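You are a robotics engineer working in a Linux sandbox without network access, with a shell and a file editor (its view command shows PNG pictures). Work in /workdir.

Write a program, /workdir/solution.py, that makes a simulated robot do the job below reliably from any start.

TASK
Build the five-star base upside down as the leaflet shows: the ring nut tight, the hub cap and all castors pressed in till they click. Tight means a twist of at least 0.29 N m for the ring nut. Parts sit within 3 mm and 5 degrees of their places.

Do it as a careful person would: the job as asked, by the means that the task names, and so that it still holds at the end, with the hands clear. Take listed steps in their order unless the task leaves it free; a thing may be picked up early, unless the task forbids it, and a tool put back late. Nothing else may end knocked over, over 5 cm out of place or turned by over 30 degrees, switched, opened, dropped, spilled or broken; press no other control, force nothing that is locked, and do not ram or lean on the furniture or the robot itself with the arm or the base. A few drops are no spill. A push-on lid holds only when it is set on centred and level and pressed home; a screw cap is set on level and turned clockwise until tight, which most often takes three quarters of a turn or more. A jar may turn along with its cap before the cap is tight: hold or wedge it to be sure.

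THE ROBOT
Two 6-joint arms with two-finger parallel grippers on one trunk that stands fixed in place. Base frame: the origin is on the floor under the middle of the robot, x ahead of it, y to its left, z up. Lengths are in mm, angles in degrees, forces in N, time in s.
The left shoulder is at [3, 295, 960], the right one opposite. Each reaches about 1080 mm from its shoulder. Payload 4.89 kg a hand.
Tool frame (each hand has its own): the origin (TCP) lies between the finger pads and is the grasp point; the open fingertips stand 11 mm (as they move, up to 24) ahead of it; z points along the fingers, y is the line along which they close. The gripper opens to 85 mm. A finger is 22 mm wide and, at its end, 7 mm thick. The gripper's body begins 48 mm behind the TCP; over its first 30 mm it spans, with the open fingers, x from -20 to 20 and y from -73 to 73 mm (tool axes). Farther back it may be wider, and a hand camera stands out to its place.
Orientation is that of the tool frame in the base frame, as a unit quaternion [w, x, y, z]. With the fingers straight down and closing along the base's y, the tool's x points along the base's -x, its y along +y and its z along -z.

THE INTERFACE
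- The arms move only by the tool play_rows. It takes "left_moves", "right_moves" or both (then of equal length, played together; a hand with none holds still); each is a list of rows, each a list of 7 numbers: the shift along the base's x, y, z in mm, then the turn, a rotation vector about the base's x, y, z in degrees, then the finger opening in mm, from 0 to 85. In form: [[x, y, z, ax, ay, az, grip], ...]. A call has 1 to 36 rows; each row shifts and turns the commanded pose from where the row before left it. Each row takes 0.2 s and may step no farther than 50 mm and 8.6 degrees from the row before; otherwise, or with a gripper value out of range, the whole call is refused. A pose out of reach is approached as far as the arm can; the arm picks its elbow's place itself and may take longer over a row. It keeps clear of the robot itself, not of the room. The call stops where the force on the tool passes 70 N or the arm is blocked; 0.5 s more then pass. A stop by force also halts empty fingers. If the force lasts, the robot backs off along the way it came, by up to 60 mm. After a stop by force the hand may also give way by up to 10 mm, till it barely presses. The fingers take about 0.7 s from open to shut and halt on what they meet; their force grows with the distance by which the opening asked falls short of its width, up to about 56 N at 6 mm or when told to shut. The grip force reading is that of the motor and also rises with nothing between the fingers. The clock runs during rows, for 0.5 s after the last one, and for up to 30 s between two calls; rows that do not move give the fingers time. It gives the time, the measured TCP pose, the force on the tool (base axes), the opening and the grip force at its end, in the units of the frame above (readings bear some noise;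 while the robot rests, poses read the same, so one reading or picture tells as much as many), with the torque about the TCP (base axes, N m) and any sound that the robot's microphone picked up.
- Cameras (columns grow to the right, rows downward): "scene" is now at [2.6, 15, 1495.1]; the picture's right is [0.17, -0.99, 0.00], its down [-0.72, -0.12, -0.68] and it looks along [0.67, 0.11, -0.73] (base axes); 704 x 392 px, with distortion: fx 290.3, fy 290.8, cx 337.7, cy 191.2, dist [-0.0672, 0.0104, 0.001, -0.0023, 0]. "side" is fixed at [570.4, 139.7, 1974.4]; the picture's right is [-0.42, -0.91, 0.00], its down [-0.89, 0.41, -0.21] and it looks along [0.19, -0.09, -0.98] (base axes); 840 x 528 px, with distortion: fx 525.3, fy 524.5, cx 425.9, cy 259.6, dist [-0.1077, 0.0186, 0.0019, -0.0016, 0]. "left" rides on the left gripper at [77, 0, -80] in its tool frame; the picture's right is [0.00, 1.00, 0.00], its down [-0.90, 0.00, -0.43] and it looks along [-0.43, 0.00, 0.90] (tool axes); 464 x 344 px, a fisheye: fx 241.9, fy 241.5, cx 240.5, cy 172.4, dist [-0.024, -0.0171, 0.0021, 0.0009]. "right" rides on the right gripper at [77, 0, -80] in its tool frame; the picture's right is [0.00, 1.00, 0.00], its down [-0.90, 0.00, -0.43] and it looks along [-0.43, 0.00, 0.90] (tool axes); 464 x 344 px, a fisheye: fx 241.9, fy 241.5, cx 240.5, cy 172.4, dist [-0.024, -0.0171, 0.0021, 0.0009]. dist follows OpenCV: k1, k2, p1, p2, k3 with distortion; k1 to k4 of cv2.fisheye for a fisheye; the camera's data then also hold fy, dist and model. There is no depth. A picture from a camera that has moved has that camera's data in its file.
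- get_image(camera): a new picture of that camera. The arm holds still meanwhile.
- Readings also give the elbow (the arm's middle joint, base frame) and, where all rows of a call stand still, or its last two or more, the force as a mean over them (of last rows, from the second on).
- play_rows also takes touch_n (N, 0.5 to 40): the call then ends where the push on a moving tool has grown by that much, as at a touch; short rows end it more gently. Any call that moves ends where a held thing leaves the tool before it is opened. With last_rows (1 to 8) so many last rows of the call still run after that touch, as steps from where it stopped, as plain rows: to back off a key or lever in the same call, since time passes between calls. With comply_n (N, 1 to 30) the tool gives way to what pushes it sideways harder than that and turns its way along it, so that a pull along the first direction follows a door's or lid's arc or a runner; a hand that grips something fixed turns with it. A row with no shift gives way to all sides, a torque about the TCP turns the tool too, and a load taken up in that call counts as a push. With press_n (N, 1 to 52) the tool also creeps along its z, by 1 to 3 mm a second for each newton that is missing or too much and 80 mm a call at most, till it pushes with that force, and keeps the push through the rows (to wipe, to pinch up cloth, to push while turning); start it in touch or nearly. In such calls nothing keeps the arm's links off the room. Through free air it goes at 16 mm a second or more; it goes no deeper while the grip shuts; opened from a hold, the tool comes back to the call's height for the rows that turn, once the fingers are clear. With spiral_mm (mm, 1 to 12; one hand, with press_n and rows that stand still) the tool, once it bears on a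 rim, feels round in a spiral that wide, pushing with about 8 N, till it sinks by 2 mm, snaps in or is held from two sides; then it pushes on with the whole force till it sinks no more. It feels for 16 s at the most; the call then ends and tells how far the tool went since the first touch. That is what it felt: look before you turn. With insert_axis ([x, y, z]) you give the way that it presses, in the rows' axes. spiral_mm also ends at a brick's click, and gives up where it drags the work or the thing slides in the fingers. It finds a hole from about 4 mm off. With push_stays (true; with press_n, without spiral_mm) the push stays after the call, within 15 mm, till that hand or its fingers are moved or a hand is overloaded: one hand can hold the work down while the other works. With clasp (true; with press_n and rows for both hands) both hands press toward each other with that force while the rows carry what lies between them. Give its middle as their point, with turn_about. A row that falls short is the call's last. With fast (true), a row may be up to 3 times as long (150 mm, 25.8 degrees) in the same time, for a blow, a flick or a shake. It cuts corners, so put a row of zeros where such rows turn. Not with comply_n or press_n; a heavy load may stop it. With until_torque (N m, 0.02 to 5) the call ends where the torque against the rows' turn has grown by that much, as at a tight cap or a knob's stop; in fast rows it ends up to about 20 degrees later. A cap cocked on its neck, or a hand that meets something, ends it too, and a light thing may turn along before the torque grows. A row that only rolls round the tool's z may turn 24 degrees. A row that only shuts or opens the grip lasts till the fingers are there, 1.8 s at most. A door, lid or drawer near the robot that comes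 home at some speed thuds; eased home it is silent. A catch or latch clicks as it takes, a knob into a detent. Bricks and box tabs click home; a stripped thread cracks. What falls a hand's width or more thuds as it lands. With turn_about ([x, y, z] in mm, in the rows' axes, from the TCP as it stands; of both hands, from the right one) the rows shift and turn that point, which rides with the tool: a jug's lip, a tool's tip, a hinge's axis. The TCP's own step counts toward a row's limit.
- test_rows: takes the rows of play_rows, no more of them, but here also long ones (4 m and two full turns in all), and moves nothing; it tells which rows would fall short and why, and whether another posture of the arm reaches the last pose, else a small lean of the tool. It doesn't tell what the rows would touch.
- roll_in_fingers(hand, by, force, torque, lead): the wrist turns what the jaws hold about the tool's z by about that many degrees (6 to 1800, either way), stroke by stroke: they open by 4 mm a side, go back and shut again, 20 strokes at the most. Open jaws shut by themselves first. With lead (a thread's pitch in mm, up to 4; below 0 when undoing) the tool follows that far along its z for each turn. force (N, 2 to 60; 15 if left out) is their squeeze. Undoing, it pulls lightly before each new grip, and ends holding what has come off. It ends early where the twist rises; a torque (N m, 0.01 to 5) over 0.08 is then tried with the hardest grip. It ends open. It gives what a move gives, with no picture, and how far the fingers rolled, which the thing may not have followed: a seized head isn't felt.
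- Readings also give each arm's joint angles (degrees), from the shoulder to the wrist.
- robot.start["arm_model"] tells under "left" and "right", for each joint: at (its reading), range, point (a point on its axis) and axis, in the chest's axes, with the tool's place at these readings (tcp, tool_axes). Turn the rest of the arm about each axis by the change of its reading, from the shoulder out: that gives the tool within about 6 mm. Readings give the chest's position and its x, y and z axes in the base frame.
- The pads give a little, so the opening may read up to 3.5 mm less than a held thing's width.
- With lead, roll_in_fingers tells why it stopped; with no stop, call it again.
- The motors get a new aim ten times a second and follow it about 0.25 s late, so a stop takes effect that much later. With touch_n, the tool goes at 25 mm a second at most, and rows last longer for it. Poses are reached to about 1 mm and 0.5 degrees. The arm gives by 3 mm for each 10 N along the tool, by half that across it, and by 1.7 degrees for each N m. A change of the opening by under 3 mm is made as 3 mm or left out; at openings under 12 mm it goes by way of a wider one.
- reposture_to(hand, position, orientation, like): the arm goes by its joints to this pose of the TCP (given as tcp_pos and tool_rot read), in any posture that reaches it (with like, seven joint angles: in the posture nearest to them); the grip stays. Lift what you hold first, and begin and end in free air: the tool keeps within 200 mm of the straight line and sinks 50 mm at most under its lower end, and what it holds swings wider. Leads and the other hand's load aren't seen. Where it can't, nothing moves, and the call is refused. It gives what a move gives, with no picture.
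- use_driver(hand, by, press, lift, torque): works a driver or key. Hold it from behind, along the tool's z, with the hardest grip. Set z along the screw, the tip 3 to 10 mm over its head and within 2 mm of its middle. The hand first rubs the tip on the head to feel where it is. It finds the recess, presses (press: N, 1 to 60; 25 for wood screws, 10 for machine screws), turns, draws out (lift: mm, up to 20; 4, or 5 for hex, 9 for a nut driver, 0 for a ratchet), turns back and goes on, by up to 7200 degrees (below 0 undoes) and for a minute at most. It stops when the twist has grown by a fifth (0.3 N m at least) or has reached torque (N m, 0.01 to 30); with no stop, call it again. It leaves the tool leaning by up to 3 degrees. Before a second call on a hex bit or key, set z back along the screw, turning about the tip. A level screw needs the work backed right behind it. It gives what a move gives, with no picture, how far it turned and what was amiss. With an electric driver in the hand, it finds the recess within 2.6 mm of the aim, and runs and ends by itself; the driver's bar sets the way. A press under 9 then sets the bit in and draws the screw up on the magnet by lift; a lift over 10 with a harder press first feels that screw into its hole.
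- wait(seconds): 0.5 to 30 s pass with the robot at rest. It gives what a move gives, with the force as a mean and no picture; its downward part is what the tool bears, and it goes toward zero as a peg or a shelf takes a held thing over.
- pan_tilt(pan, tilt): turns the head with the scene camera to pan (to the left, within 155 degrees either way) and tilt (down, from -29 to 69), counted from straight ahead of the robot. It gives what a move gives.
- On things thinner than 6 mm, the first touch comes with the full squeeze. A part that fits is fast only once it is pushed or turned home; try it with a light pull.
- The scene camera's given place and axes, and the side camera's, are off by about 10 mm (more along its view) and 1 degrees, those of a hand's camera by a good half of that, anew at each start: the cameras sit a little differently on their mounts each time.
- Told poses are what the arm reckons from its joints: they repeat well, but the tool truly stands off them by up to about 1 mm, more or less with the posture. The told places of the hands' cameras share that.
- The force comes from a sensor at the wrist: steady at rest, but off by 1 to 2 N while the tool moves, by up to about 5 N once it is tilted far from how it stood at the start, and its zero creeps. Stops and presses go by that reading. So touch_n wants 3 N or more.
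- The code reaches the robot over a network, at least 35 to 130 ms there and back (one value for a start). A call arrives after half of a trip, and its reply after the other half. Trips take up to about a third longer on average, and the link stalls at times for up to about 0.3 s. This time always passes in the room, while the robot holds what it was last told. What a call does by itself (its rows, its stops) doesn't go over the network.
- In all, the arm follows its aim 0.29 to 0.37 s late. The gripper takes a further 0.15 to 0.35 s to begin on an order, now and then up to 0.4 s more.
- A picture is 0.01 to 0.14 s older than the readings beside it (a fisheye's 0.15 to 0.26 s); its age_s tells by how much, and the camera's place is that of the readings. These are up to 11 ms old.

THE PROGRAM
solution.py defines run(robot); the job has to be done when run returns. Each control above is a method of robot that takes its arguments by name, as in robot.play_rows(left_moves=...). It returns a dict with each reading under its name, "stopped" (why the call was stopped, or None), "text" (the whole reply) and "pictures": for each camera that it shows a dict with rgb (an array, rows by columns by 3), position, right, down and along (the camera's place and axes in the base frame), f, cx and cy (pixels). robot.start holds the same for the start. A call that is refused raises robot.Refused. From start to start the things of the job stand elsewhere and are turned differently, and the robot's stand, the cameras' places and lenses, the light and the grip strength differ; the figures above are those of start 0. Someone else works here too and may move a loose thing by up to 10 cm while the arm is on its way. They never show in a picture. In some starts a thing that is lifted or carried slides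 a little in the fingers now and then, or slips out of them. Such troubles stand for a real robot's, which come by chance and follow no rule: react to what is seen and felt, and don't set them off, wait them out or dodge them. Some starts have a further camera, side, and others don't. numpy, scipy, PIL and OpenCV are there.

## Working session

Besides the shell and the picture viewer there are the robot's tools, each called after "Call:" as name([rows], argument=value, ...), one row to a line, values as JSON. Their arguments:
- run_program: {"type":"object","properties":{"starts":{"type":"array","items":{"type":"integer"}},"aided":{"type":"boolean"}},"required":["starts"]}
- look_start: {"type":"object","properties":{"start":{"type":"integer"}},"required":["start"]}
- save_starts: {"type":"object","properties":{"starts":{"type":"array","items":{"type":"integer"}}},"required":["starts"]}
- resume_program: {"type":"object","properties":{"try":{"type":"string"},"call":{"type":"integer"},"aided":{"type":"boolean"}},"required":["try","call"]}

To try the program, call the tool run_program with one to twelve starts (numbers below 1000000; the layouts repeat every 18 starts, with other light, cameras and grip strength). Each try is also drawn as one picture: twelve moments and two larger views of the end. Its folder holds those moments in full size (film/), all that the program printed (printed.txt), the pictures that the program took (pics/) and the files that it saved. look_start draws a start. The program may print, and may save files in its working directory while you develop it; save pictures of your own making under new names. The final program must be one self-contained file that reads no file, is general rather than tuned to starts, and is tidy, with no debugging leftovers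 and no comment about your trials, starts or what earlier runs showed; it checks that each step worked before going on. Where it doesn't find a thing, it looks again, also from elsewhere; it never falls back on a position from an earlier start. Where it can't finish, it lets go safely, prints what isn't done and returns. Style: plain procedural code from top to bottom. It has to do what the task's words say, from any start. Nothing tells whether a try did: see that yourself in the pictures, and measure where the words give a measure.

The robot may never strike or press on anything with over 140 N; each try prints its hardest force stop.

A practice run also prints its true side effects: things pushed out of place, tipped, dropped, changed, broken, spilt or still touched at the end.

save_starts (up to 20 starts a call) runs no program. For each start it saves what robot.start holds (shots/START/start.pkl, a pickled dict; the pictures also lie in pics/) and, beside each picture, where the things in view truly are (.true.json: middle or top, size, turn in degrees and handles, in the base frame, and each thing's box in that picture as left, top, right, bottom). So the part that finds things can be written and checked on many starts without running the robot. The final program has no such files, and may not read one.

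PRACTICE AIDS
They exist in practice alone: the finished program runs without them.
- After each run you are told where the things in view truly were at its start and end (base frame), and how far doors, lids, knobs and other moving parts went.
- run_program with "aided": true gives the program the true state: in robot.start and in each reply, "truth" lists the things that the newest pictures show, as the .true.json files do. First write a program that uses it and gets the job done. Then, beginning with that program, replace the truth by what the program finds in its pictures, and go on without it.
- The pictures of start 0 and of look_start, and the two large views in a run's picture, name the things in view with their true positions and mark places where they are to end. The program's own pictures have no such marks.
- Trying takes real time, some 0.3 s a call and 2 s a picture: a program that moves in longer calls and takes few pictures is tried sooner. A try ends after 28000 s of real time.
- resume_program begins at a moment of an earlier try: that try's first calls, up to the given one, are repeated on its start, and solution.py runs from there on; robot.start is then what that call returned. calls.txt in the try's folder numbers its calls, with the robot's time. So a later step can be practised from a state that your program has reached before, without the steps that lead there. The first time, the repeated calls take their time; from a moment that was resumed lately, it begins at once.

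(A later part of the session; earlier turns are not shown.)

Call:
run_program(starts=[54,55,56,57,58,59,60,64])

```text
start 54: the program ran to its end; ended at 841 s after 400 calls; force stops 0; side effects: none; picture: runs/021_start54/film.png
truly, at the start (base frame, mm): star base hub middle [852.0, 80.0, 777.0], turned -78.0 degrees; star base leg middle [739.0, 659.0, 764.0], turned 0.0 degrees; castor bush middle [663.0, -198.0, 762.0], turned 6.0 degrees; star base leg middle [739.0, 597.0, 764.0], turned 0.0 degrees; castor bush middle [690.0, -310.0, 762.0], turned -124.0 degrees; star base leg middle [739.0, 535.0, 764.0], turned 0.0 degrees; castor bush middle [608.0, -295.0, 753.0], turned 108.0 degrees; star base leg middle [739.0, 473.0, 764.0], turned 0.0 degrees; castor bush middle [730.0, -465.0, 762.0], turned 151.0 degrees; star base leg middle [739.0, 411.0, 764.0], turned 0.0 degrees; castor bush middle [713.0, -355.0, 762.0], turned -17.0 degrees; clamp plate middle [950.0, 617.0, 758.0], turned -90.0 degrees; soft tread castor middle [776.0, -201.0, 789.0], turned 4.0 degrees; soft tread castor middle [793.0, -313.0, 789.0], turned -146.0 degrees; soft tread castor middle [887.0, -443.0, 771.0], turned 143.0 degrees; soft tread castor middle [895.0, -152.0, 765.0], turned -50.0 degrees
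truly, at the end (base frame, mm): star base hub middle [765.0, 114.0, 777.0], turned -85.0 degrees; star base leg middle [649.0, 181.0, 755.0], turned 150.0 degrees; castor bush middle [813.0, 337.0, 763.0], turned 36.0 degrees; star base leg middle [664.0, 25.0, 755.0], turned -138.0 degrees; castor bush middle [991.0, 138.0, 763.0], turned -82.0 degrees; star base leg middle [793.0, 245.0, 755.0], turned 78.0 degrees; castor bush middle [595.0, -37.0, 763.0], turned 134.0 degrees; star base leg middle [817.0, -9.0, 755.0], turned -67.0 degrees; castor bush middle [567.0, 228.0, 763.0], turned -155.0 degrees; star base leg middle [898.0, 128.0, 755.0], turned 6.0 degrees; castor bush middle [854.0, -95.0, 763.0], turned -85.0 degrees; clamp plate middle [764.0, 114.0, 779.0], turned -114.0 degrees; soft tread castor middle [579.0, 241.0, 797.0], turned 46.0 degrees; soft tread castor middle [610.0, -28.0, 798.0], turned 30.0 degrees; soft tread castor middle [994.0, 155.0, 797.0], turned 82.0 degrees; soft tread castor middle [852.0, -78.0, 797.0], turned 99.0 degrees
The base is built.
t 840.6

start 55: the program ran to its end; ended at 1079 s after 484 calls; force stops 0; side effects: none; picture: runs/021_start55/film.png
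truly, at the start (base frame, mm): star base hub middle [813.0, 196.0, 777.0], turned -74.0 degrees; star base leg middle [703.0, 765.0, 764.0], turned 0.0 degrees; castor bush middle [712.0, -78.0, 762.0], turned -50.0 degrees; star base leg middle [703.0, 703.0, 764.0], turned 0.0 degrees; castor bush middle [637.0, -158.0, 762.0], turned -58.0 degrees; star base leg middle [703.0, 641.0, 764.0], turned 0.0 degrees; castor bush middle [614.0, -74.0, 762.0], turned -84.0 degrees; star base leg middle [703.0, 579.0, 764.0], turned 0.0 degrees; castor bush middle [717.0, -308.0, 762.0], turned 119.0 degrees; star base leg middle [632.0, 447.0, 761.0], turned -57.0 degrees; castor bush middle [653.0, -291.0, 762.0], turned 163.0 degrees; clamp plate middle [914.0, 723.0, 758.0], turned -90.0 degrees; soft tread castor middle [788.0, -149.0, 771.0], turned -78.0 degrees; soft tread castor middle [692.0, -194.0, 771.0], turned -4.0 degrees; soft tread castor middle [817.0, -354.0, 771.0], turned 89.0 degrees; soft tread castor middle [886.0, -87.0, 767.0], turned 159.0 degrees
truly, at the end (base frame, mm): star base hub middle [730.0, 198.0, 777.0], turned -79.0 degrees; star base leg middle [639.0, 99.0, 755.0], turned -132.0 degrees; castor bush middle [760.0, 423.0, 763.0], turned -13.0 degrees; star base leg middle [747.0, 330.0, 755.0], turned 82.0 degrees; castor bush middle [841.0, -2.0, 763.0], turned -49.0 degrees; star base leg middle [795.0, 81.0, 755.0], turned -61.0 degrees; castor bush middle [576.0, 29.0, 763.0], turned -83.0 degrees; star base leg middle [861.0, 224.0, 755.0], turned 11.0 degrees; castor bush middle [522.0, 293.0, 763.0], turned 158.0 degrees; star base leg middle [608.0, 254.0, 755.0], turned 155.0 degrees; castor bush middle [953.0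, 242.0, 763.0], turned -120.0 degrees; clamp plate middle [730.0, 198.0, 779.0], turned 132.0 degrees; soft tread castor middle [757.0, 441.0, 797.0], turned 99.0 degrees; soft tread castor middle [959.0, 259.0, 797.0], turned 72.0 degrees; soft tread castor middle [584.0, 45.0, 797.0], turned 63.0 degrees; soft tread castor middle [850.0, 14.0, 797.0], turned 60.0 degrees
Mishap: the plate slipped out of the fingers.
The base is built.
t 1079.0

start 56: the program ran to its end; ended at 879 s after 412 calls; force stops 0; side effects: none; picture: runs/021_start56/film.png
truly, at the start (base frame, mm): star base hub middle [881.0, 151.0, 777.0], turned -119.0 degrees; star base leg middle [739.0, 730.0, 764.0], turned 0.0 degrees; castor bush middle [677.0, -256.0, 762.0], turned 128.0 degrees; star base leg middle [739.0, 668.0, 764.0], turned 0.0 degrees; castor bush middle [702.0, -165.0, 762.0], turned -22.0 degrees; star base leg middle [739.0, 606.0, 764.0], turned 0.0 degrees; castor bush middle [768.0, -46.0, 753.0], turned -67.0 degrees; star base leg middle [739.0, 544.0, 764.0], turned 0.0 degrees; castor bush middle [729.0, -305.0, 762.0], turned -9.0 degrees; star base leg middle [662.0, 387.0, 755.0], turned 136.0 degrees; castor bush middle [665.0, -363.0, 762.0], turned -56.0 degrees; clamp plate middle [950.0, 688.0, 758.0], turned -90.0 degrees; soft tread castor middle [622.0, -100.0, 762.0], turned 163.0 degrees; soft tread castor middle [788.0, -192.0, 771.0], turned -9.0 degrees; soft tread castor middle [890.0, -387.0, 771.0], turned -5.0 degrees; soft tread castor middle [933.0, -105.0, 763.0], turned -82.0 degrees
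truly, at the end (base frame, mm): star base hub middle [772.0, 185.0, 777.0], turned -92.0 degrees; star base leg middle [661.0, 110.0, 755.0], turned -146.0 degrees; castor bush middle [999.0, 177.0, 763.0], turned 95.0 degrees; star base leg middle [818.0, 312.0, 755.0], turned 70.0 degrees; castor bush middle [850.0, 400.0, 763.0], turned 66.0 degrees; star base leg middle [808.0, 56.0, 755.0], turned -74.0 degrees; castor bush middle [583.0, 57.0, 763.0], turned -46.0 degrees; star base leg middle [906.0, 181.0, 755.0], turned -2.0 degrees; castor bush middle [833.0, -34.0, 763.0], turned 4.0 degrees; star base leg middle [666.0, 268.0, 755.0], turned 143.0 degrees; castor bush middle [592.0, 325.0, 763.0], turned -28.0 degrees; clamp plate middle [772.0, 185.0, 779.0], turned -125.0 degrees; soft tread castor middle [593.0, 342.0, 797.0], turned 84.0 degrees; soft tread castor middle [999.0, 160.0, 797.0], turned -93.0 degrees; soft tread castor middle [852.0, 418.0, 797.0], turned 85.0 degrees; soft tread castor middle [833.0, -16.0, 797.0], turned 91.0 degrees
The base is built.
t 879.0

start 57: the program ran to its end; ended at 954 s after 445 calls; force stops 0; side effects: none; picture: runs/021_start57/film.png
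truly, at the start (base frame, mm): star base hub middle [804.0, 267.0, 777.0], turned -82.0 degrees; star base leg middle [668.0, 801.0, 764.0], turned 0.0 degrees; castor bush middle [546.0, -110.0, 753.0], turned 28.0 degrees; star base leg middle [668.0, 739.0, 764.0], turned 0.0 degrees; castor bush middle [677.0, -175.0, 762.0], turned -45.0 degrees; star base leg middle [668.0, 677.0, 764.0], turned 0.0 degrees; castor bush middle [564.0, -166.0, 753.0], turned 178.0 degrees; star base leg middle [668.0, 615.0, 764.0], turned 0.0 degrees; castor bush middle [565.0, -294.0, 753.0], turned 162.0 degrees; star base leg middle [668.0, 553.0, 764.0], turned 0.0 degrees; castor bush middle [602.0, -386.0, 753.0], turned -91.0 degrees; clamp plate middle [879.0, 759.0, 758.0], turned -90.0 degrees; soft tread castor middle [689.0, 18.0, 762.0], turned 34.0 degrees; soft tread castor middle [595.0, -4.0, 763.0], turned -17.0 degrees; soft tread castor middle [654.0, -269.0, 771.0], turned 11.0 degrees; soft tread castor middle [815.0, 11.0, 762.0], turned 73.0 degrees
truly, at the end (base frame, mm): star base hub middle [688.0, 258.0, 777.0], turned -83.0 degrees; star base leg middle [571.0, 323.0, 755.0], turned 151.0 degrees; castor bush middle [521.0, 102.0, 763.0], turned 48.0 degrees; star base leg middle [590.0, 167.0, 755.0], turned -137.0 degrees; castor bush middle [489.0, 369.0, 763.0], turned -29.0 degrees; star base leg middle [713.0, 390.0, 755.0], turned 79.0 degrees; castor bush middle [784.0, 52.0, 763.0], turned -158.0 degrees; star base leg middle [745.0, 136.0, 755.0], turned -65.0 degrees; castor bush middle [730.0, 483.0, 763.0], turned -141.0 degrees; star base leg middle [821.0, 274.0, 755.0], turned 7.0 degrees; castor bush middle [915.0, 286.0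, 763.0], turned -106.0 degrees; clamp plate middle [689.0, 258.0, 779.0], turned -129.0 degrees; soft tread castor middle [729.0, 500.0, 797.0], turned 95.0 degrees; soft tread castor middle [917.0, 304.0, 797.0], turned 82.0 degrees; soft tread castor middle [476.0, 381.0, 797.0], turned 136.0 degrees; soft tread castor middle [794.0, 66.0, 797.0], turned 55.0 degrees
Mishap: the right hand was held up on its way.
Mishap: the right hand was held up on its way.
The base is built.
t 953.5

start 58: the program ran to its end; ended at 1137 s after 496 calls; force stops 0; side effects: none; picture: runs/021_start58/film.png
truly, at the start (base frame, mm): star base hub middle [898.0, 255.0, 777.0], turned -76.0 degrees; star base leg middle [774.0, 836.0, 764.0], turned 0.0 degrees; castor bush middle [742.0, 60.0, 753.0], turned 93.0 degrees; star base leg middle [774.0, 774.0, 764.0], turned 0.0 degrees; castor bush middle [654.0, -138.0, 753.0], turned -66.0 degrees; star base leg middle [774.0, 712.0, 764.0], turned 0.0 degrees; castor bush middle [646.0, -80.0, 753.0], turned 108.0 degrees; star base leg middle [774.0, 650.0, 764.0], turned 0.0 degrees; castor bush middle [932.0, -266.0, 762.0], turned 79.0 degrees; star base leg middle [774.0, 588.0, 764.0], turned 0.0 degrees; castor bush middle [838.0, -349.0, 750.0], turned -73.0 degrees; clamp plate middle [985.0, 794.0, 758.0], turned -90.0 degrees; soft tread castor middle [778.0, -21.0, 771.0], turned -94.0 degrees; soft tread castor middle [820.0, -152.0, 793.0], turned -90.0 degrees; soft tread castor middle [697.0, -193.0, 771.0], turned 133.0 degrees; soft tread castor middle [938.0, 43.0, 762.0], turned -139.0 degrees
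truly, at the end (base frame, mm): star base hub middle [801.0, 298.0, 777.0], turned -93.0 degrees; star base leg middle [690.0, 224.0, 755.0], turned -146.0 degrees; castor bush middle [863.0, 78.0, 763.0], turned 98.0 degrees; star base leg middle [696.0, 382.0, 755.0], turned 141.0 degrees; castor bush middle [880.0, 512.0, 763.0], turned -20.0 degrees; star base leg middle [837.0, 168.0, 755.0], turned -75.0 degrees; castor bush middle [612.0, 172.0, 763.0], turned 128.0 degrees; star base leg middle [847.0, 424.0, 755.0], turned 70.0 degrees; castor bush middle [623.0, 442.0, 763.0], turned 118.0 degrees; star base leg middle [935.0, 292.0, 755.0], turned -3.0 degrees; castor bush middle [1029.0, 287.0, 763.0], turned 67.0 degrees; clamp plate middle [801.0, 297.0, 779.0], turned 100.0 degrees; soft tread castor middle [866.0, 500.0, 797.0], turned -138.0 degrees; soft tread castor middle [626.0, 182.0, 797.0], turned 33.0 degrees; soft tread castor middle [1030.0, 305.0, 797.0], turned 88.0 degrees; soft tread castor middle [857.0, 95.0, 797.0], turned 106.0 degrees
Mishap: the hub slipped out of the fingers.
Mishap: the leg slipped out of the fingers.
Mishap: the castor slipped out of the fingers.
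The base is built.
t 1137.0

start 59: the program ran to its end; ended at 735 s after 358 calls; force stops 0; side effects: none; picture: runs/021_start59/film.png
truly, at the start (base frame, mm): star base hub middle [791.0, 230.0, 777.0], turned -80.0 degrees; star base leg middle [668.0, 801.0, 764.0], turned 0.0 degrees; castor bush middle [550.0, 25.0, 753.0], turned 72.0 degrees; star base leg middle [668.0, 739.0, 764.0], turned 0.0 degrees; castor bush middle [622.0, 25.0, 753.0], turned 135.0 degrees; star base leg middle [668.0, 677.0, 764.0], turned 0.0 degrees; castor bush middle [551.0, -154.0, 753.0], turned -97.0 degrees; star base leg middle [668.0, 615.0, 764.0], turned 0.0 degrees; castor bush middle [621.0, -195.0, 762.0], turned 49.0 degrees; star base leg middle [668.0, 553.0, 764.0], turned 0.0 degrees; castor bush middle [642.0, -252.0, 762.0], turned -153.0 degrees; clamp plate middle [879.0, 759.0, 758.0], turned -90.0 degrees; soft tread castor middle [671.0, -45.0, 771.0], turned 134.0 degrees; soft tread castor middle [702.0, -132.0, 771.0], turned -147.0 degrees; soft tread castor middle [769.0, -335.0, 772.0], turned -39.0 degrees; soft tread castor middle [860.0, -11.0, 762.0], turned 173.0 degrees
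truly, at the end (base frame, mm): star base hub middle [703.0, 259.0, 777.0], turned -74.0 degrees; star base leg middle [576.0, 302.0, 755.0], turned 161.0 degrees; castor bush middle [487.0, 332.0, 763.0], turned 97.0 degrees; star base leg middle [621.0, 152.0, 755.0], turned -127.0 degrees; castor bush middle [921.0, 324.0, 763.0], turned 157.0 degrees; star base leg middle [705.0, 393.0, 755.0], turned 89.0 degrees; castor bush middle [564.0, 77.0, 763.0], turned -82.0 degrees; star base leg middle [778.0, 148.0, 755.0], turned -56.0 degrees; castor bush middle [831.0, 71.0, 763.0], turned -9.0 degrees; star base leg middle [831.0, 297.0, 755.0], turned 17.0 degrees; castor bush middle [707.0, 487.0, 763.0], turned -97.0 degrees; clamp plate middle [702.0, 259.0, 779.0], turned -118.0 degrees; soft tread castor middle [671.0, -45.0, 771.0], turned 134.0 degrees; soft tread castor middle [702.0, -132.0, 771.0], turned -147.0 degrees; soft tread castor middle [475.0, 346.0, 797.0], turned 132.0 degrees; soft tread castor middle [838.0, 86.0, 797.0], turned 65.0 degrees
Mishap: the right hand was held up on its way.
Mishap: the right hand was held up on its way.
Mishap: the right hand was held up on its way.
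Mishap: the right hand was held up on its way.
Mishap: the right hand was held up on its way.
Mishap: the right hand was held up on its way.
Mishap: the right hand was held up on its way.
ption, another exception occurred:

Traceback (most recent call last):
  File "solution.py", line 1890, in run
    try: plain_run(robot)
         ~~~~~~~~~^^^^^^^
  File "solution.py", line 1782, in run
    build()
    ~~~~~^^
  File "solution.py", line 1757, in build
    trace_mishap(mishap, step)  #DBG
    ~~~~~~~~~~~~^^^^^^^^^^^^^^
  File "solution.py", line 1811, in trace_mishap
    if not INJECT or step.kind not in ("bush", "castor", "cap"): raise KeyError("debug abort")
                                                                 ^^^^^^^^^^^^^^^^^^^^^^^^^^^^^
KeyError: 'debug abort'

t 735.2

start 60: the program ran to its end; ended at 893 s after 407 calls; force stops 0; side effects: none; picture: runs/021_start60/film.png
truly, at the start (base frame, mm): star base hub middle [877.0, 134.0, 777.0], turned -75.0 degrees; star base leg middle [739.0, 730.0, 764.0], turned 0.0 degrees; castor bush middle [769.0, -59.0, 753.0], turned 72.0 degrees; star base leg middle [739.0, 668.0, 764.0], turned 0.0 degrees; castor bush middle [695.0, -42.0, 753.0], turned -56.0 degrees; star base leg middle [739.0, 606.0, 764.0], turned 0.0 degrees; castor bush middle [640.0, -52.0, 753.0], turned -1.0 degrees; star base leg middle [739.0, 544.0, 764.0], turned 0.0 degrees; castor bush middle [718.0, -405.0, 762.0], turned -12.0 degrees; star base leg middle [739.0, 482.0, 764.0], turned 0.0 degrees; castor bush middle [648.0, -328.0, 762.0], turned -168.0 degrees; clamp plate middle [950.0, 688.0, 758.0], turned -90.0 degrees; soft tread castor middle [637.0, -211.0, 769.0], turned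 -21.0 degrees; soft tread castor middle [702.0, -96.0, 770.0], turned -133.0 degrees; soft tread castor middle [837.0, -365.0, 771.0], turned 136.0 degrees; soft tread castor middle [881.0, -66.0, 762.0], turned 60.0 degrees
truly, at the end (base frame, mm): star base hub middle [763.0, 195.0, 777.0], turned -77.0 degrees; star base leg middle [639.0, 246.0, 755.0], turned 158.0 degrees; castor bush middle [614.0, 23.0, 763.0], turned 92.0 degrees; star base leg middle [675.0, 94.0, 755.0], turned -131.0 degrees; castor bush middle [984.0, 248.0, 763.0], turned 21.0 degrees; star base leg middle [775.0, 329.0, 755.0], turned 85.0 degrees; castor bush middle [783.0, 422.0, 763.0], turned 31.0 degrees; star base leg middle [833.0, 80.0, 755.0], turned -59.0 degrees; castor bush middle [552.0, 282.0, 763.0], turned 61.0 degrees; star base leg middle [893.0, 226.0, 755.0], turned 14.0 degrees; castor bush middle [882.0, 0.0, 763.0], turned -143.0 degrees; clamp plate middle [764.0, 195.0, 779.0], turned -122.0 degrees; soft tread castor middle [608.0, 39.0, 797.0], turned 110.0 degrees; soft tread castor middle [541.0, 296.0, 797.0], turned 128.0 degrees; soft tread castor middle [990.0, 265.0, 797.0], turned 74.0 degrees; soft tread castor middle [890.0, 16.0, 797.0], turned 62.0 degrees
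The base is built.
t 892.9

start 64: the program ran to its end; ended at 747 s after 376 calls; force stops 0; side effects: none; picture: runs/021_start64/film.png
truly, at the start (base frame, mm): star base hub middle [779.0, 202.0, 777.0], turned -80.0 degrees; star base leg middle [668.0, 801.0, 764.0], turned 0.0 degrees; castor bush middle [662.0, 25.0, 753.0], turned -37.0 degrees; star base leg middle [668.0, 739.0, 764.0], turned 0.0 degrees; castor bush middle [692.0, -187.0, 762.0], turned 32.0 degrees; star base leg middle [668.0, 677.0, 764.0], turned 0.0 degrees; castor bush middle [550.0, -85.0, 753.0], turned -27.0 degrees; star base leg middle [668.0, 615.0, 764.0], turned 0.0 degrees; castor bush middle [832.0, -308.0, 762.0], turned 93.0 degrees; star base leg middle [668.0, 553.0, 764.0], turned 0.0 degrees; castor bush middle [737.0, -330.0, 762.0], turned 178.0 degrees; clamp plate middle [904.0, 805.0, 758.0], turned -127.0 degrees; soft tread castor middle [603.0, 5.0, 763.0], turned -29.0 degrees; soft tread castor middle [746.0, -49.0, 771.0], turned 158.0 degrees; soft tread castor middle [581.0, -357.0, 766.0], turned -96.0 degrees; soft tread castor middle [824.0, 9.0, 762.0], turned -132.0 degrees
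truly, at the end (base frame, mm): star base hub middle [713.0, 266.0, 777.0], turned -69.0 degrees; star base leg middle [582.0, 296.0, 755.0], turned 168.0 degrees; castor bush middle [662.0, 25.0, 753.0], turned -37.0 degrees; star base leg middle [639.0, 155.0, 755.0], turned -123.0 degrees; castor bush middle [692.0, -187.0, 762.0], turned 32.0 degrees; star base leg middle [796.0, 162.0, 755.0], turned -52.0 degrees; castor bush middle [550.0, -85.0, 753.0], turned -27.0 degrees; star base leg middle [623.0, 425.0, 755.0], turned 1.0 degrees; castor bush middle [832.0, -308.0, 762.0], turned 93.0 degrees; star base leg middle [838.0, 314.0, 755.0], turned 20.0 degrees; castor bush middle [737.0, -330.0, 762.0], turned 178.0 degrees; clamp plate middle [904.0, 805.0, 758.0], turned -127.0 degrees; soft tread castor middle [603.0, 5.0, 763.0], turned -29.0 degrees; soft tread castor middle [746.0, -49.0, 771.0], turned 158.0 degrees; soft tread castor middle [581.0, -357.0, 766.0], turned -96.0 degrees; soft tread castor middle [824.0, 9.0, 762.0], turned -132.0 degrees
Mishap: the leg slipped out of the fingers.
Mishap: the leg isn't where it was.
Mishap: the leg isn't where it was.
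Not done: fitting 1 leg(s) and the steps after it.
t 747.4
```

```bash
cd /workdir; for s in 57 59; do echo == $s; grep -n -B5 -A2 "MISHAP" runs/021_start$s/log.txt | cut -c1-260 | head -60; done
```

```text
== 57
654- 944.0    . r 5 press_=25 [469.5 381.6 819.1] lean 50 roll 5 F [ 0.8 -2.9 23.7] Mz 0.07 w 50.8  
655- 945.7    . r 5 press_=40 [469.9 381.2 817.9] lean 50 roll 6 F [ 1.6 -5.6 39.5] Mz 0.21 w 50.8  heard: snap
656- 947.8    . r 1 [469.9 381.1 818.1] lean 50 roll 6 F [ 1.  -0.2  1.8] Mz 0.12 w 65.2  
657- 948.7    . r 1 [454.7 373.4 813. ] lean 49 roll 5 F [ 3.3 -0.5  2.5] Mz 0.07 w 65.6  
658- 949.6    . r 10 [454.  373.  813.6] lean 49 roll 5 F [ 3.  -1.   1.2] Mz 0.05 w 65.6  right hand out of reach, approached as far as the arm can: row 1 (row 1: the arm would meet the other arm; short by 26.0 mm and 0.0 degrees)
659: 949.6 MISHAP the right hand was held up on its way | fitting 1 castor(s)
660- 951.1    . r 20 [453.9 374.1 813.6] lean 49 roll 5 F [ 1.  -0.1  1.4] Mz 0.1 w 85.2  right hand out of reach, approached as far as the arm can: row 1 (row 1: the arm would meet the other arm; short by 40.0 mm and 0.0 degrees)
661- 952.0    . r 6 [453.9 374.1 813.6] lean 49 roll 5 F [0.8 0.1 1.4] Mz 0.07 w 85.2  right hand out of reach, approached as far as the arm can: row 1 (row 1: the arm would meet the other arm; short by 13.0 mm and 0.0 degrees)
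== 59
520- 717.7 left 3.5 [-0.1  0.2]
521- 719.4    . r 5 press_=25 [468.6 347.  820.4] lean 50 roll 3 F [-3.  -2.1 23. ] Mz -0.07 w 50.8  heard: snap
522- 721.5    . r 1 [468.6 346.9 820.4] lean 50 roll 3 F [-3.4 -0.6  1.1] Mz -0.09 w 65.6  
523- 722.4    . r 1 [463.6 344.5 821.3] lean 49 roll 2 F [-3.  -0.9  0.2] Mz -0.05 w 65.6  right hand out of reach, approached as far as the arm can: row 1 (row 1: the arm would meet the other arm; short by 14.0 mm and 0.0 degrees)
524- 723.4    . r 10 [463.7 344.5 821.3] lean 49 roll 2 F [-3.  -1.   0.1] Mz -0.03 w 65.6  right hand out of reach, approached as far as the arm can: row 1 (row 1: the arm would meet the other arm; short by 37.0 mm and 0.0 degrees)
525: 723.4 MISHAP the right hand was held up on its way | fitting 3 castor(s)
526- 724.9    . r 5 [463.4 344.4 822. ] lean 49 roll 2 F [-3.2 -0.8 -0.1] Mz -0.08 w 85.3  right hand out of reach, approached as far as the arm can: row 1 (row 1: the arm would meet the other arm; short by 13.0 mm and 0.0 degrees)
527- 725.9    . r 20 [463.4 344.4 822. ] lean 49 roll 2 F [-3.1 -0.9 -0.2] Mz -0.06 w 85.3  right hand out of reach, approached as far as the arm can: row 1 (row 1: the arm would meet the other arm; short by 36.0 mm and 0.0 degrees)
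528: 725.9 MISHAP the right hand was held up on its way | fitting 2 castor(s)
529- 726.8    . r 5 [463.4 344.4 822. ] lean 49 roll 2 F [-3.1 -0.4 -0.1] Mz -0.11 w 85.3  right hand out of reach, approached as far as the arm can: row 1 (row 1: the arm would meet the other arm; short by 14.0 mm and 0.0 degrees)
530- 727.8    . r 20 [463.4 344.4 822. ] lean 49 roll 2 F [-3.1 -0.9 -0.1] Mz -0.05 w 85.3  right hand out of reach, approached as far as the arm can: row 1 (row 1: the arm would meet the other arm; short by 36.0 mm and 0.0 degrees)
531: 727.8 MISHAP the right hand was held up on its way | fitting 2 castor(s)
532- 728.7    . r 5 [463.4 344.4 822. ] lean 49 roll 2 F [-3.1 -1.2 -0.2] Mz -0.03 w 85.3  right hand out of reach, approached as far as the arm can: row 1 (row 1: the arm would meet the other arm; short by 14.0 mm and 0.0 degrees)
533- 729.6    . r 20 [463.4 344.4 822. ] lean 49 roll 2 F [-2.9 -1.1 -0.3] Mz -0.03 w 85.3  right hand out of reach, approached as far as the arm can: row 1 (row 1: the arm would meet the other arm; short by 36.0 mm and 0.0 degrees)
534: 729.6 MISHAP the right hand was held up on its way | fitting 2 castor(s)
535- 730.5    . r 5 [463.4 344.4 822. ] lean 49 roll 2 F [-3.2 -0.9 -0.4] Mz -0.06 w 85.3  right hand out of reach, approached as far as the arm can: row 1 (row 1: the arm would meet the other arm; short by 14.0 mm and 0.0 degrees)
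536- 731.5    . r 20 [463.4 344.4 822. ] lean 49 roll 2 F [-3.1 -0.9 -0.1] Mz -0.06 w 85.3  right hand out of reach, approached as far as the arm can: row 1 (row 1: the arm would meet the other arm; short by 36.0 mm and 0.0 degrees)
537: 731.5 MISHAP the right hand was held up on its way | fitting 2 castor(s)
538- 732.4    . r 5 [463.4 344.5 822. ] lean 49 roll 2 F [-2.9 -1.  -0.1] Mz -0.05 w 85.3  right hand out of reach, approached as far as the arm can: row 1 (row 1: the arm would meet the other arm; short by 14.0 mm and 0.0 degrees)
539- 733.4    . r 20 [463.4 344.4 822. ] lean 49 roll 2 F [-3.  -1.2  0. ] Mz -0.03 w 85.3  right hand out of reach, approached as far as the arm can: row 1 (row 1: the arm would meet the other arm; short by 36.0 mm and 0.0 degrees)
540: 733.4 MISHAP the right hand was held up on its way | fitting 2 castor(s)
541- 734.3    . r 5 [463.4 344.5 822. ] lean 49 roll 2 F [-3.1 -1.  -0.4] Mz -0.05 w 85.3  right hand out of reach, approached as far as the arm can: row 1 (row 1: the arm would meet the other arm; short by 14.0 mm and 0.0 degrees)
542- 735.2    . r 20 [463.4 344.5 822. ] lean 49 roll 2 F [-3.3 -1.2  0. ] Mz -0.03 w 85.3  right hand out of reach, approached as far as the arm can: row 1 (row 1: the arm would meet the other arm; short by 36.0 mm and 0.0 degrees)
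543: 735.2 MISHAP the right hand was held up on its way | fitting 2 castor(s)
544- 735.2 Traceback (most recent call last):
545-  File "solution.py", line 1751, in build
```

```bash
cd /workdir; grep -n "MISHAP" runs/021_start64/log.txt; n=$(grep -n MISHAP runs/021_start64/log.txt | head -1 | cut -d: -f1); sed -n "$((n-8)),\$p" runs/021_start64/log.txt | grep -vE "    \. [lr] .* w 8[45]" | cut -c1-170 | head -110
```

```text
111: 148.0 MISHAP the leg slipped out of the fingers | fitting 4 leg(s)
259: 322.6 MISHAP the leg isn't where it was | fitting 1 leg(s)
481: 629.2 MISHAP the leg isn't where it was | fitting 1 leg(s)
 139.3    view 25 left
 139.3 inspect 0.87 leg [668.1 614.7 763.9] z[ 0. -0.  1.] yaw -0.0 moved [ 0.4 -0.3 -0. ] [ 0.  -0.   0.1]
 139.3 choice left 0.1 True 0 leg [668.1 614.7 763.9] z[ 0. -0.  1.] yaw -0.0
 142.3    . l 5 [655.8 615.  807.9] lean 0 roll -31 F [-0.3  0.   0.2] Mz 0.02 w 38.6  
 144.3    . l 7 touch_=5 [655.8 615.  782.4] lean 0 roll -31 F [0.  0.3 0.5] Mz 0.02 w 38.6  
 145.7    . l 1 [655.8 615.  782.4] lean 0 roll -31 F [0.4 0.  0.2] Mz 0.03 w 28.1  
 148.0    . l 23 [704.  453.6 818.4] lean 0 roll -35 F [-0.2  1.  -0.4] Mz 0.02 w 0.0 the held thing left the tool; the comman 
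 148.0 MISHAP the leg slipped out of the fingers | fitting 4 leg(s)
 149.4    . l 1 [704.  453.5 818.4] lean 0 roll -35 F [-0.1  0.9 -0.2] Mz 0.02 w 38.6  
 150.2    . l 1 [704.2 453.6 843.3] lean 0 roll -35 F [-0.1 -0.2 -0.3] Mz 0.02 w 38.6  
 151.8    . l 5 [704.  453.7 913.7] lean 0 roll -35 F [-0.1  0.5 -0.5] Mz 0.01 w 38.6  
 154.3    view 26 left
 156.3    view 27 left
 158.2    view 28 left
 160.6    view 29 left
 162.5    view 30 left
 168.9    view 31 right
 171.9    view 32 right
 173.9    view 33 right
 176.4    view 34 right
 178.6    view 35 right
 178.6 base 0.76 11 moved [ 0.5 -0.7  0. ] [0.  0.  0.1]
 178.6    check 0.7 leg [839.1 313.7 752.7] z[ 0. -0.  1.] yaw 20.2
 178.6    check 0.68 leg [667.8 678.3 764. ] z[-0.  0.  1.] yaw -0.1
 178.6    check 0.63 castor [ 564.1 -358.3  764.7] z[-0.99  0.11  0.03] yaw 83.5
 178.6    check 0.57 castor [750.5 -34.3 769.4] z[0.34 0.94 0.02] yaw -20.2
 178.6    check 0.69 castor [ 793.4 -130.2  769.9] z[ 0.89 -0.47 -0.  ] yaw -117.7
 178.6    check 0.61 castor [811.   17.1 760.9] z[-0.74  0.67  0.01] yaw 47.9
 178.6    check 0.67 castor [597.1 -10.8 765. ] z[-0.51 -0.84  0.18] yaw 150.3
 178.6    check 0.79 nut [880.  642.4 757.9] z[0. 0. 1.] yaw -1.3
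 178.6    check 0.74 bush [ 735.5 -330.6  762.6] z[-0.  0.  1.] yaw 0.1
 178.6    check 0.88 bush [550.  -85.6 753.6] z[-0. -0.  1.] yaw 0.6
 178.6    check 0.76 bush [ 830.9 -308.9  762.6] z[-0.  0.  1.] yaw 0.0
 178.6    check 0.86 bush [ 691.6 -188.6  762.6] z[ 0. -0.  1.] yaw -0.7
 178.6    check 0.76 bush [662.2  24.7 753.6] z[ 0. -0.  1.] yaw 0.1
 178.6    check 0.13 cap [805.1 466.7 748.3] z[ 0. -0.  1.] yaw -2.5
 178.6    search 0 0.63 leg [681.7 480.4 754.9] z[-0. -0. -1.] yaw -10.9
 178.6    search 0 0.67 cap [806.7 452.8 750.5] z[-0.  0.  1.] yaw 0.2
 178.6 stock {'hub': 1, 'plate': 1, 'leg': 5, 'castor': 5, 'nut': 1, 'bush': 5, 'cap': 1}
 178.6 choice left 0.4 True 2 leg [667.8 678.3 764. ] z[-0.  0.  1.] yaw -0.1
 201.6    view 36 left
 204.2    view 37 left
 204.2 inspect 0.87 leg [668.1 676.9 763.9] z[ 0. -0.  1.] yaw -0.0 moved [ 0.3 -1.4 -0. ] [0. 0. 0.]
 204.2 choice left 0.4 True 2 leg [668.1 676.9 763.9] z[ 0. -0.  1.] yaw -0.0
 206.8    . l 6 [658.8 676.7 810.7] lean 15 roll -31 F [ 0.   1.  -0.2] Mz 0.05 w 39.4  
 208.8    . l 7 touch_=5 [659.9 677.1 784. ] lean 15 roll -31 F [-0.1  0.6  0.1] Mz 0.05 w 39.4  
 210.2    . l 1 [659.9 677.1 784. ] lean 15 roll -31 F [-0.2  1.   0.3] Mz 0.04 w 28.1  
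 216.0    . l 26 [791.6 166.1 811.7] lean 15 roll -38 F [-0.8 -0.2 -1.7] Mz -0.03 w 28.1  
 216.0    view 38 left
 216.0 hold 0.87 moved [0.1 0.3 0.4] [-0.1 -0.2  0.2]
 216.0 base 0.84 11 moved [-0.7  1.  -0. ] [ 0.   0.  -0.1]
 216.0 carrier 0.83 moved [-0.   0.6 -0. ] [0.  0.  0.3]
 219.3    . l 10 [790.6 168.3 796.3] lean 15 roll -39 F [-0.4  0.2 -1.4] Mz 0.0 w 28.1  
 222.2    . l 11 touch_=5 [791.5 168.  775. ] lean 15 roll -39 F [-0.7 -0.5  1.2] Mz 0.01 w 28.1 the force on the tool changed by as much 
 222.2 left -0.1 [ 0.4 -0.2]
 223.3    . l 1 [791.4 168.  775. ] lean 15 roll -38 F [-0.6  0.1  0.9] Mz 0.01 w 39.4  
 224.1    . l 1 [795.2 162.8 799.5] lean 15 roll -38 F [0.3 0.2 0.5] Mz 0.02 w 39.4  
 226.0    view 39 left
 226.0 base 0.85 11 moved [0.6 0.3 0. ] [ 0.  -0.   0.3]
 226.0 confirm 0.93 moved [0.1 0.2 0.2] [ 0.1 -0.1 -0.3]
 226.0 choice left 0.7 True 2 leg [667.7 739.2 763.9] z[ 0. -0.  1.] yaw -0.1
 231.3    view 40 left
 233.9    view 41 left
 233.9 inspect 0.88 leg [668.2 738.7 763.9] z[-0. -0.  1.] yaw -0.1 moved [ 0.5 -0.5 -0. ] [ 0. -0. -0.]
 233.9 choice left 0.7 True 2 leg [668.2 738.7 763.9] z[-0. -0.  1.] yaw -0.1
 236.4    . l 6 [659.8 738.7 809.8] lean 15 roll -35 F [-0.5  0.7 -0.4] Mz 0.04 w 39.4  
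 238.4    . l 7 touch_=5 [659.6 738.7 783.7] lean 15 roll -35 F [-0.7  0.5  0.1] Mz 0.04 w 39.4  
 239.8    . l 1 [659.6 738.7 783.9] lean 15 roll -35 F [-0.7  0.9  0.4] Mz 0.05 w 28.1  
 245.5    . l 25 [643.3 163.  811.7] lean 15 roll -107 F [ 0.  -1.  -0.8] Mz 0.04 w 28.1  
 245.5    view 42 left
 245.5 hold 0.81 moved [0.7 0.1 0.1] [-0. -0.  0.]
 245.5 base 0.9 11 moved [ 0.4 -0.6  0. ] [-0.  -0.   0.1]
 245.5 carrier 0.78 moved [0. 0. 0.] [ 0.   0.  -0.2]
 248.8    . l 10 [643.4 160.8 796.3] lean 15 roll -107 F [-0.4 -0.1 -1.2] Mz 0.02 w 28.1  
 251.6    . l 11 touch_=5 [643.7 161.7 774.7] lean 15 roll -107 F [-0.3 -0.4  3.1] Mz 0.03 w 28.1 the force on the tool changed by as much 
 251.6 left -0.0 [0.3 0.4]
 252.8    . l 1 [643.6 161.7 774.8] lean 15 roll -107 F [ 0.5 -0.7  1. ] Mz 0.07 w 39.4  
 253.6    . l 1 [638.9 156.6 799.3] lean 15 roll -106 F [ 0.4 -0.2  1.1] Mz 0.03 w 39.4  
 255.6    view 43 left
 255.6 base 0.95 11 moved [ 0.3  0.1 -0. ] [-0. -0. -0.]
 255.6 confirm 0.97 moved [ 0.4  0.5 -0.1] [ 0. -0.  0.]
 255.6 choice left 1.2 True 2 leg [667.7 801.2 763.9] z[0. 0. 1.] yaw -0.0
 260.8    view 44 left
 263.1    view 45 left
 263.1 inspect 0.86 leg [668.1 800.7 764. ] z[ 0. -0.  1.] yaw -0.1 moved [ 0.4 -0.4  0. ] [ 0. -0. -0.]
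 263.1 choice left 1.2 True 2 leg [668.1 800.7 764. ] z[ 0. -0.  1.] yaw -0.1
 266.2    . l 6 [659.1 800.8 809.9] lean 15 roll -39 F [-0.5  0.6 -0.5] Mz 0.05 w 39.8  
 268.2    . l 7 touch_=5 [660.2 801.  784.1] lean 15 roll -39 F [-1.   0.8  0.1] Mz 0.05 w 39.8  
 269.6    . l 1 [660.1 800.9 784.1] lean 15 roll -39 F [-1.2  0.5  0. ] Mz 0.04 w 28.1  
 277.4    . l 36 [592.5 301.5 868.8] lean 15 roll 161 F [ 0.4 -0.1 -1.9] Mz 0.02 w 28.1  
 278.6    . l 3 [592.3 301.  811.8] lean 15 roll 161 F [ 0.3 -0.5 -2.1] Mz 0.06 w 28.1  
 278.6    view 46 left
 278.6 hold 0.84 moved [ 1.1 -0.4  0.6] [-0.1 -0.1  0.1]
 278.6 base 0.88 11 moved [ 0.6 -0.5 -0. ] [-0.  -0.   0.1]
 278.6 carrier 0.84 moved [ 0.1 -0.1  0. ] [-0.  0. -0.]
 281.9    . l 10 [590.8 300.2 796.9] lean 15 roll 162 F [ 0.3 -0.1 -1.5] Mz 0.03 w 28.1  
 284.6    . l 11 touch_=5 [590.7 300.4 775. ] lean 15 roll 162 F [ 0.2 -0.5 -2.1] Mz 0.05 w 28.1 the force on the tool changed by as much 
 284.6 left -0.2 [0.  0.6]
 285.9    . l 1 [590.7 300.5 775.1] lean 15 roll 162 F [ 0.2 -0.3  0. ] Mz 0.04 w 39.4  
 286.7    . l 1 [584.2 301.8 798.5] lean 16 roll 162 F [ 0.4 -0.3 -0.3] Mz 0.03 w 39.4  
 288.9    view 47 left
 288.9 base 0.87 11 moved [-0.2 -0.1  0. ] [-0.  0.  0.]
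 288.9 confirm 0.9 moved [ 0.1  0.6 -0.1] [-0.1 -0.   0.2]
 288.9 choice left 21.9 False 106 leg [681.7 480.4 754.9] z[-0. -0. -1.] yaw -10.9
 294.0    view 48 left
 296.8    view 49 left
 296.8 inspect 0.64 leg [682.1 480.7 754.9] z[ 0. -0. -1.] yaw -11.0 moved [ 0.4  0.3 -0. ] [-0. -0. -0.]
 296.8 choice left 21.9 False 106 leg [682.1 480.7 754.9] z[ 0. -0. -1.] yaw -11.0
 300.6    . l 5 [682.6 480.6 792.6] lean 0 roll -29 F [ 0.1 -0.2 -0.4] Mz 0.02 w 40.6  
 302.0    . l 4 touch_=5 [681.7 480.5 781.7] lean 0 roll -29 F [0.1 0.1 0.2] Mz 0.02 w 40.6  
```

```bash
cd /workdir; sed -n "245,\$p" runs/021_start64/log.txt | grep -vE "    \. [lr] .* w 8[45]|check|   view" | cut -c1-150 | awk '/search/{c++; if(c>4)next} !/search/{c=0} {print}' | head -70; grep -n "view" runs/021_start64/log.txt | sed -n 49,56p
```

```text
 318.0 inspect 0.13 leg [631.8 432.6 756.2] z[-0.  1.  0.] yaw 0.1 moved [ 1.8 13.9  0.3] [0.1 0.1 0.3]
 322.6    search 0 0.2 leg [641.3 436.2 747.1] z[ 0.05 -1.    0.02] yaw 3.0
 322.6    search 0 0.13 leg [669.6 434.9 747.6] z[0.   0.01 1.  ] yaw 1.9
 322.6    search 0 0.06 leg [592.1 428.7 755.5] z[0. 0. 1.] yaw -167.2
 322.6    search 0 0.04 leg [629.7 429.2 752.4] z[0. 0. 1.] yaw 21.6
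 322.6 MISHAP the leg isn't where it was | fitting 1 leg(s)
 354.3 base 0.75 11 moved [-0.5 -1.2 -0.1] [ 0.1  0.  -0.1]
 354.3    search 0 0.53 leg [625.1 436.6 766.3] z[-0.02  0.99 -0.15] yaw -178.5
 354.3 stock {'hub': 1, 'plate': 1, 'leg': 5, 'castor': 5, 'nut': 1, 'bush': 5, 'cap': 1}
 354.3 choice left 11.7 False 91 leg [625.1 436.6 766.3] z[-0.02  0.99 -0.15] yaw -178.5
 378.0 inspect 0.68 leg [629.7 433.4 754.9] z[ 0. -0. -1.] yaw 2.3 moved [-196.     4.9   -0.7] [   2.5 -117.3  136.3]
 378.0 choice left 21.9 False 106 leg [629.7 433.4 754.9] z[ 0. -0. -1.] yaw 2.3
 382.8    . l 5 [630.2 433.  792.5] lean 0 roll -13 F [-0.2  0.5  0.2] Mz 0.0 w 40.2  
 384.2    . l 4 touch_=5 [629.1 433.6 782. ] lean 0 roll -13 F [0.1 0.4 0.3] Mz 0.03 w 40.2  
 385.6    . l 1 [629.2 433.7 782.1] lean 0 roll -13 F [0.1 0.5 0.6] Mz 0.02 w 27.7  
 389.9    . l 18 [627.2 395.  801.2] lean 55 roll 15 F [-1.3 -1.8  0.3] Mz -0.16 w 27.7  
 392.0    . l 9 touch_=5 [626.6 395.6 784.4] lean 55 roll 14 F [-1.5 -0.5  0.6] Mz -0.16 w 27.7 the force on the tool changed by as much 
 393.2    . l 1 [626.3 395.3 785.7] lean 55 roll 15 F [-0.4  0.1  5.2] Mz -0.13 w 40.6  
 394.0    . l 1 [626.4 374.6 798.7] lean 55 roll 19 F [-1.5 -1.5  1.9] Mz -0.21 w 41.0  
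 394.0 choice left 11.2 False 70 leg [627.3 417.5 756.1] z[ 0.01  1.   -0.  ] yaw -0.4
 400.7 inspect 0.15 leg [626.7 428.8 756.5] z[0.02 1.   0.  ] yaw -1.1 moved [-0.8 12.6 -0.2] [ 0.  -0.4 -0.7]
 405.3    search 0 0.72 leg [627.  430.3 752. ] z[ 0.01 -0.03 -1.  ] yaw 1.4
 405.3 choice left 21.9 False 106 leg [627.  430.3 752. ] z[ 0.01 -0.03 -1.  ] yaw 1.4
 413.5 inspect 0.67 leg [626.6 430.4 753.2] z[ 0.01 -0.02 -1.  ] yaw 1.3 moved [-0.4 -0.   1.4] [ 0.7  0.2 -0. ]
 413.5 choice left 21.9 False 106 leg [626.6 430.4 753.2] z[ 0.01 -0.02 -1.  ] yaw 1.3
 417.6    . l 5 [625.6 430.5 793. ] lean 1 roll -14 F [-0.3  0.4  0.4] Mz 0.02 w 40.6  
 419.1    . l 4 touch_=5 [627.1 430.7 779.6] lean 1 roll -14 F [-0.1  0.6  0.5] Mz 0.02 w 40.6  
 420.5    . l 1 [627.  430.8 779.6] lean 1 roll -14 F [-0.2  0.1  0.1] Mz 0.0 w 27.7  
 424.7    . l 18 [628.1 395.3 800.6] lean 55 roll 15 F [-1.2 -1.4  0.1] Mz -0.15 w 27.7  
 426.8    . l 9 touch_=5 [628.  395.2 784.3] lean 55 roll 15 F [-1.4 -1.   0.8] Mz -0.18 w 27.7 the force on the tool changed by as much 
 428.0    . l 1 [627.2 395.4 784.8] lean 55 roll 14 F [-1.2 -0.1  4.2] Mz -0.2 w 40.6  
 428.8    . l 1 [627.2 374.6 799.3] lean 55 roll 18 F [-1.6 -1.5  1.8] Mz -0.22 w 41.0  
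 428.8 choice left 11.2 False 70 leg [627.4 416.9 756.1] z[ 0.  1. -0.] yaw -0.1
 435.6 inspect 0.65 leg [624.5 428.1 754.9] z[ 0. -0. -1.] yaw -0.2 moved [-2.8 26.2 13.8] [-90.    0.2  -0. ]
 435.6 choice left 21.9 False 106 leg [624.5 428.1 754.9] z[ 0. -0. -1.] yaw -0.2
 439.6    . l 5 [623.8 428.5 793. ] lean 0 roll -15 F [-0.4  0.4  0.3] Mz 0.01 w 40.2  
 441.0    . l 4 touch_=5 [624.1 427.7 781.1] lean 0 roll -15 F [0.  0.5 0.5] Mz 0.03 w 40.2  
 442.2    . l 1 [624.1 427.8 781. ] lean 0 roll -15 F [-0.6  0.   0.7] Mz 0.02 w 27.7  
 446.4    . l 18 [627.2 396.  800.9] lean 55 roll 15 F [-2.1 -1.5  0. ] Mz -0.26 w 27.7  
 448.4    . l 9 touch_=5 [626.4 395.1 784.7] lean 55 roll 14 F [-1.7 -1.5  0.4] Mz -0.22 w 27.7 the force on the tool changed by as much 
 449.7    . l 1 [626.4 395.3 785.1] lean 55 roll 14 F [-1.4 -1.1  3.5] Mz -0.19 w 39.8  
 450.5    . l 1 [626.  374.6 799.6] lean 55 roll 17 F [-1.4 -1.9  1.9] Mz -0.19 w 39.8  
 450.5 choice left 11.2 False 70 leg [626.9 416.6 756.1] z[ 0.  1. -0.] yaw -0.2
 457.3 inspect 0.67 leg [627.3 423.6 754.9] z[ 0. -0. -1.] yaw -1.0 moved [ 0.5 23.3 13.8] [-90.    1.   -0.7]
 457.3 choice left 21.9 False 106 leg [627.3 423.6 754.9] z[ 0. -0. -1.] yaw -1.0
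 461.9    . l 5 [627.4 423.3 792.9] lean 0 roll -15 F [-0.1  0.1  0.4] Mz 0.01 w 40.2  
 463.3    . l 4 touch_=5 [627.4 423.5 781.6] lean 0 roll -15 F [ 0.2 -0.1  0.5] Mz 0.02 w 40.2  
 464.5    . l 1 [627.4 423.5 781.6] lean 0 roll -15 F [ 0.1 -0.1  1.1] Mz 0.04 w 27.7  
 468.8    . l 18 [627.1 394.6 801. ] lean 55 roll 15 F [-1.6 -1.5  0.4] Mz -0.22 w 27.7  
 470.9    . l 9 touch_=5 [627.4 396.  784.8] lean 55 roll 14 F [-1.4 -1.5  0.1] Mz -0.19 w 27.7 the force on the tool changed by as much 
 472.1    . l 1 [627.4 396.1 784.7] lean 55 roll 14 F [-1.3 -0.9  3.3] Mz -0.21 w 40.6  
 472.9    . l 1 [626.6 375.3 798.9] lean 55 roll 17 F [-1.3 -1.3  1.7] Mz -0.19 w 40.6  
 472.9 choice left 11.2 False 70 leg [627.4 417.9 756.1] z[ 0.  1. -0.] yaw -0.1
 479.6 inspect 0.64 leg [627.3 434.5 754.6] z[ 0.    0.03 -1.  ] yaw -1.3 moved [-0.1 33.1 13. ] [-88.2   0.9  -1.1]
 479.6 choice left 21.9 False 106 leg [627.3 434.5 754.6] z[ 0.    0.03 -1.  ] yaw -1.3
 484.3    . l 5 [627.3 433.8 794. ] lean 2 roll -16 F [0.2 0.1 0.5] Mz 0.02 w 40.2  
 485.7    . l 4 touch_=5 [627.1 433.6 781.1] lean 2 roll -16 F [0.4 0.2 0.6] Mz 0.03 w 40.2  
 486.9    . l 1 [626.7 433.5 781.1] lean 2 roll -16 F [-0.5  0.1  1. ] Mz 0.03 w 27.7  
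 490.0    . l 12 [627.  395.5 800.9] lean 55 roll 15 F [-1.5 -1.9  0.3] Mz -0.2 w 27.7  
 491.9    . l 9 touch_=5 [626.7 395.1 785. ] lean 55 roll 15 F [-1.9 -1.6  0. ] Mz -0.24 w 27.7 the force on the tool changed by as much 
 493.2    . l 1 [626.1 395.  785.2] lean 55 roll 15 F [-1.3 -0.2  3.4] Mz -0.19 w 39.8  
 494.0    . l 1 [626.3 374.3 799.7] lean 55 roll 18 F [-1.4 -1.6  1.9] Mz -0.17 w 39.8  
 494.0 choice left 11.2 False 70 leg [627.1 416.9 756.1] z[-0.  1. -0.] yaw 0.1
 500.8 inspect 0.67 leg [626.4 430.9 754.9] z[ 0. -0. -1.] yaw 3.4 moved [-0.5 23.3 13.8] [-90.   -2.8   2.6]
 500.8 choice left 21.9 False 106 leg [626.4 430.9 754.9] z[ 0. -0. -1.] yaw 3.4
 505.5    . l 5 [626.4 431.5 793.2] lean 0 roll -11 F [0.1 0.1 0.3] Mz 0.0 w 40.2  
 506.9    . l 4 touch_=5 [625.5 430.1 781.4] lean 0 roll -11 F [0.  0.3 0.4] Mz 0.02 w 40.2  
 508.4    . l 1 [626.6 430.3 781.5] lean 0 roll -11 F [0.5 1.  0.2] Mz 0.01 w 27.7  
 512.6    . l 18 [626.1 394.5 799.9] lean 55 roll 15 F [-1.1 -1.6  0.1] Mz -0.15 w 27.7  
 514.6    . l 9 touch_=5 [627.7 395.5 785.2] lean 55 roll 15 F [-1.3 -0.9  0.5] Mz -0.19 w 27.7 the force on the tool changed by as much 
230: 294.0    view 48 left
232: 296.8    view 49 left
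244: 315.4    view 50 left
246: 318.0    view 51 left
249: 320.5    view 52 left
251: 322.6    view 53 left
261: 329.7    view 54 left
263: 331.8    view 55 left
```

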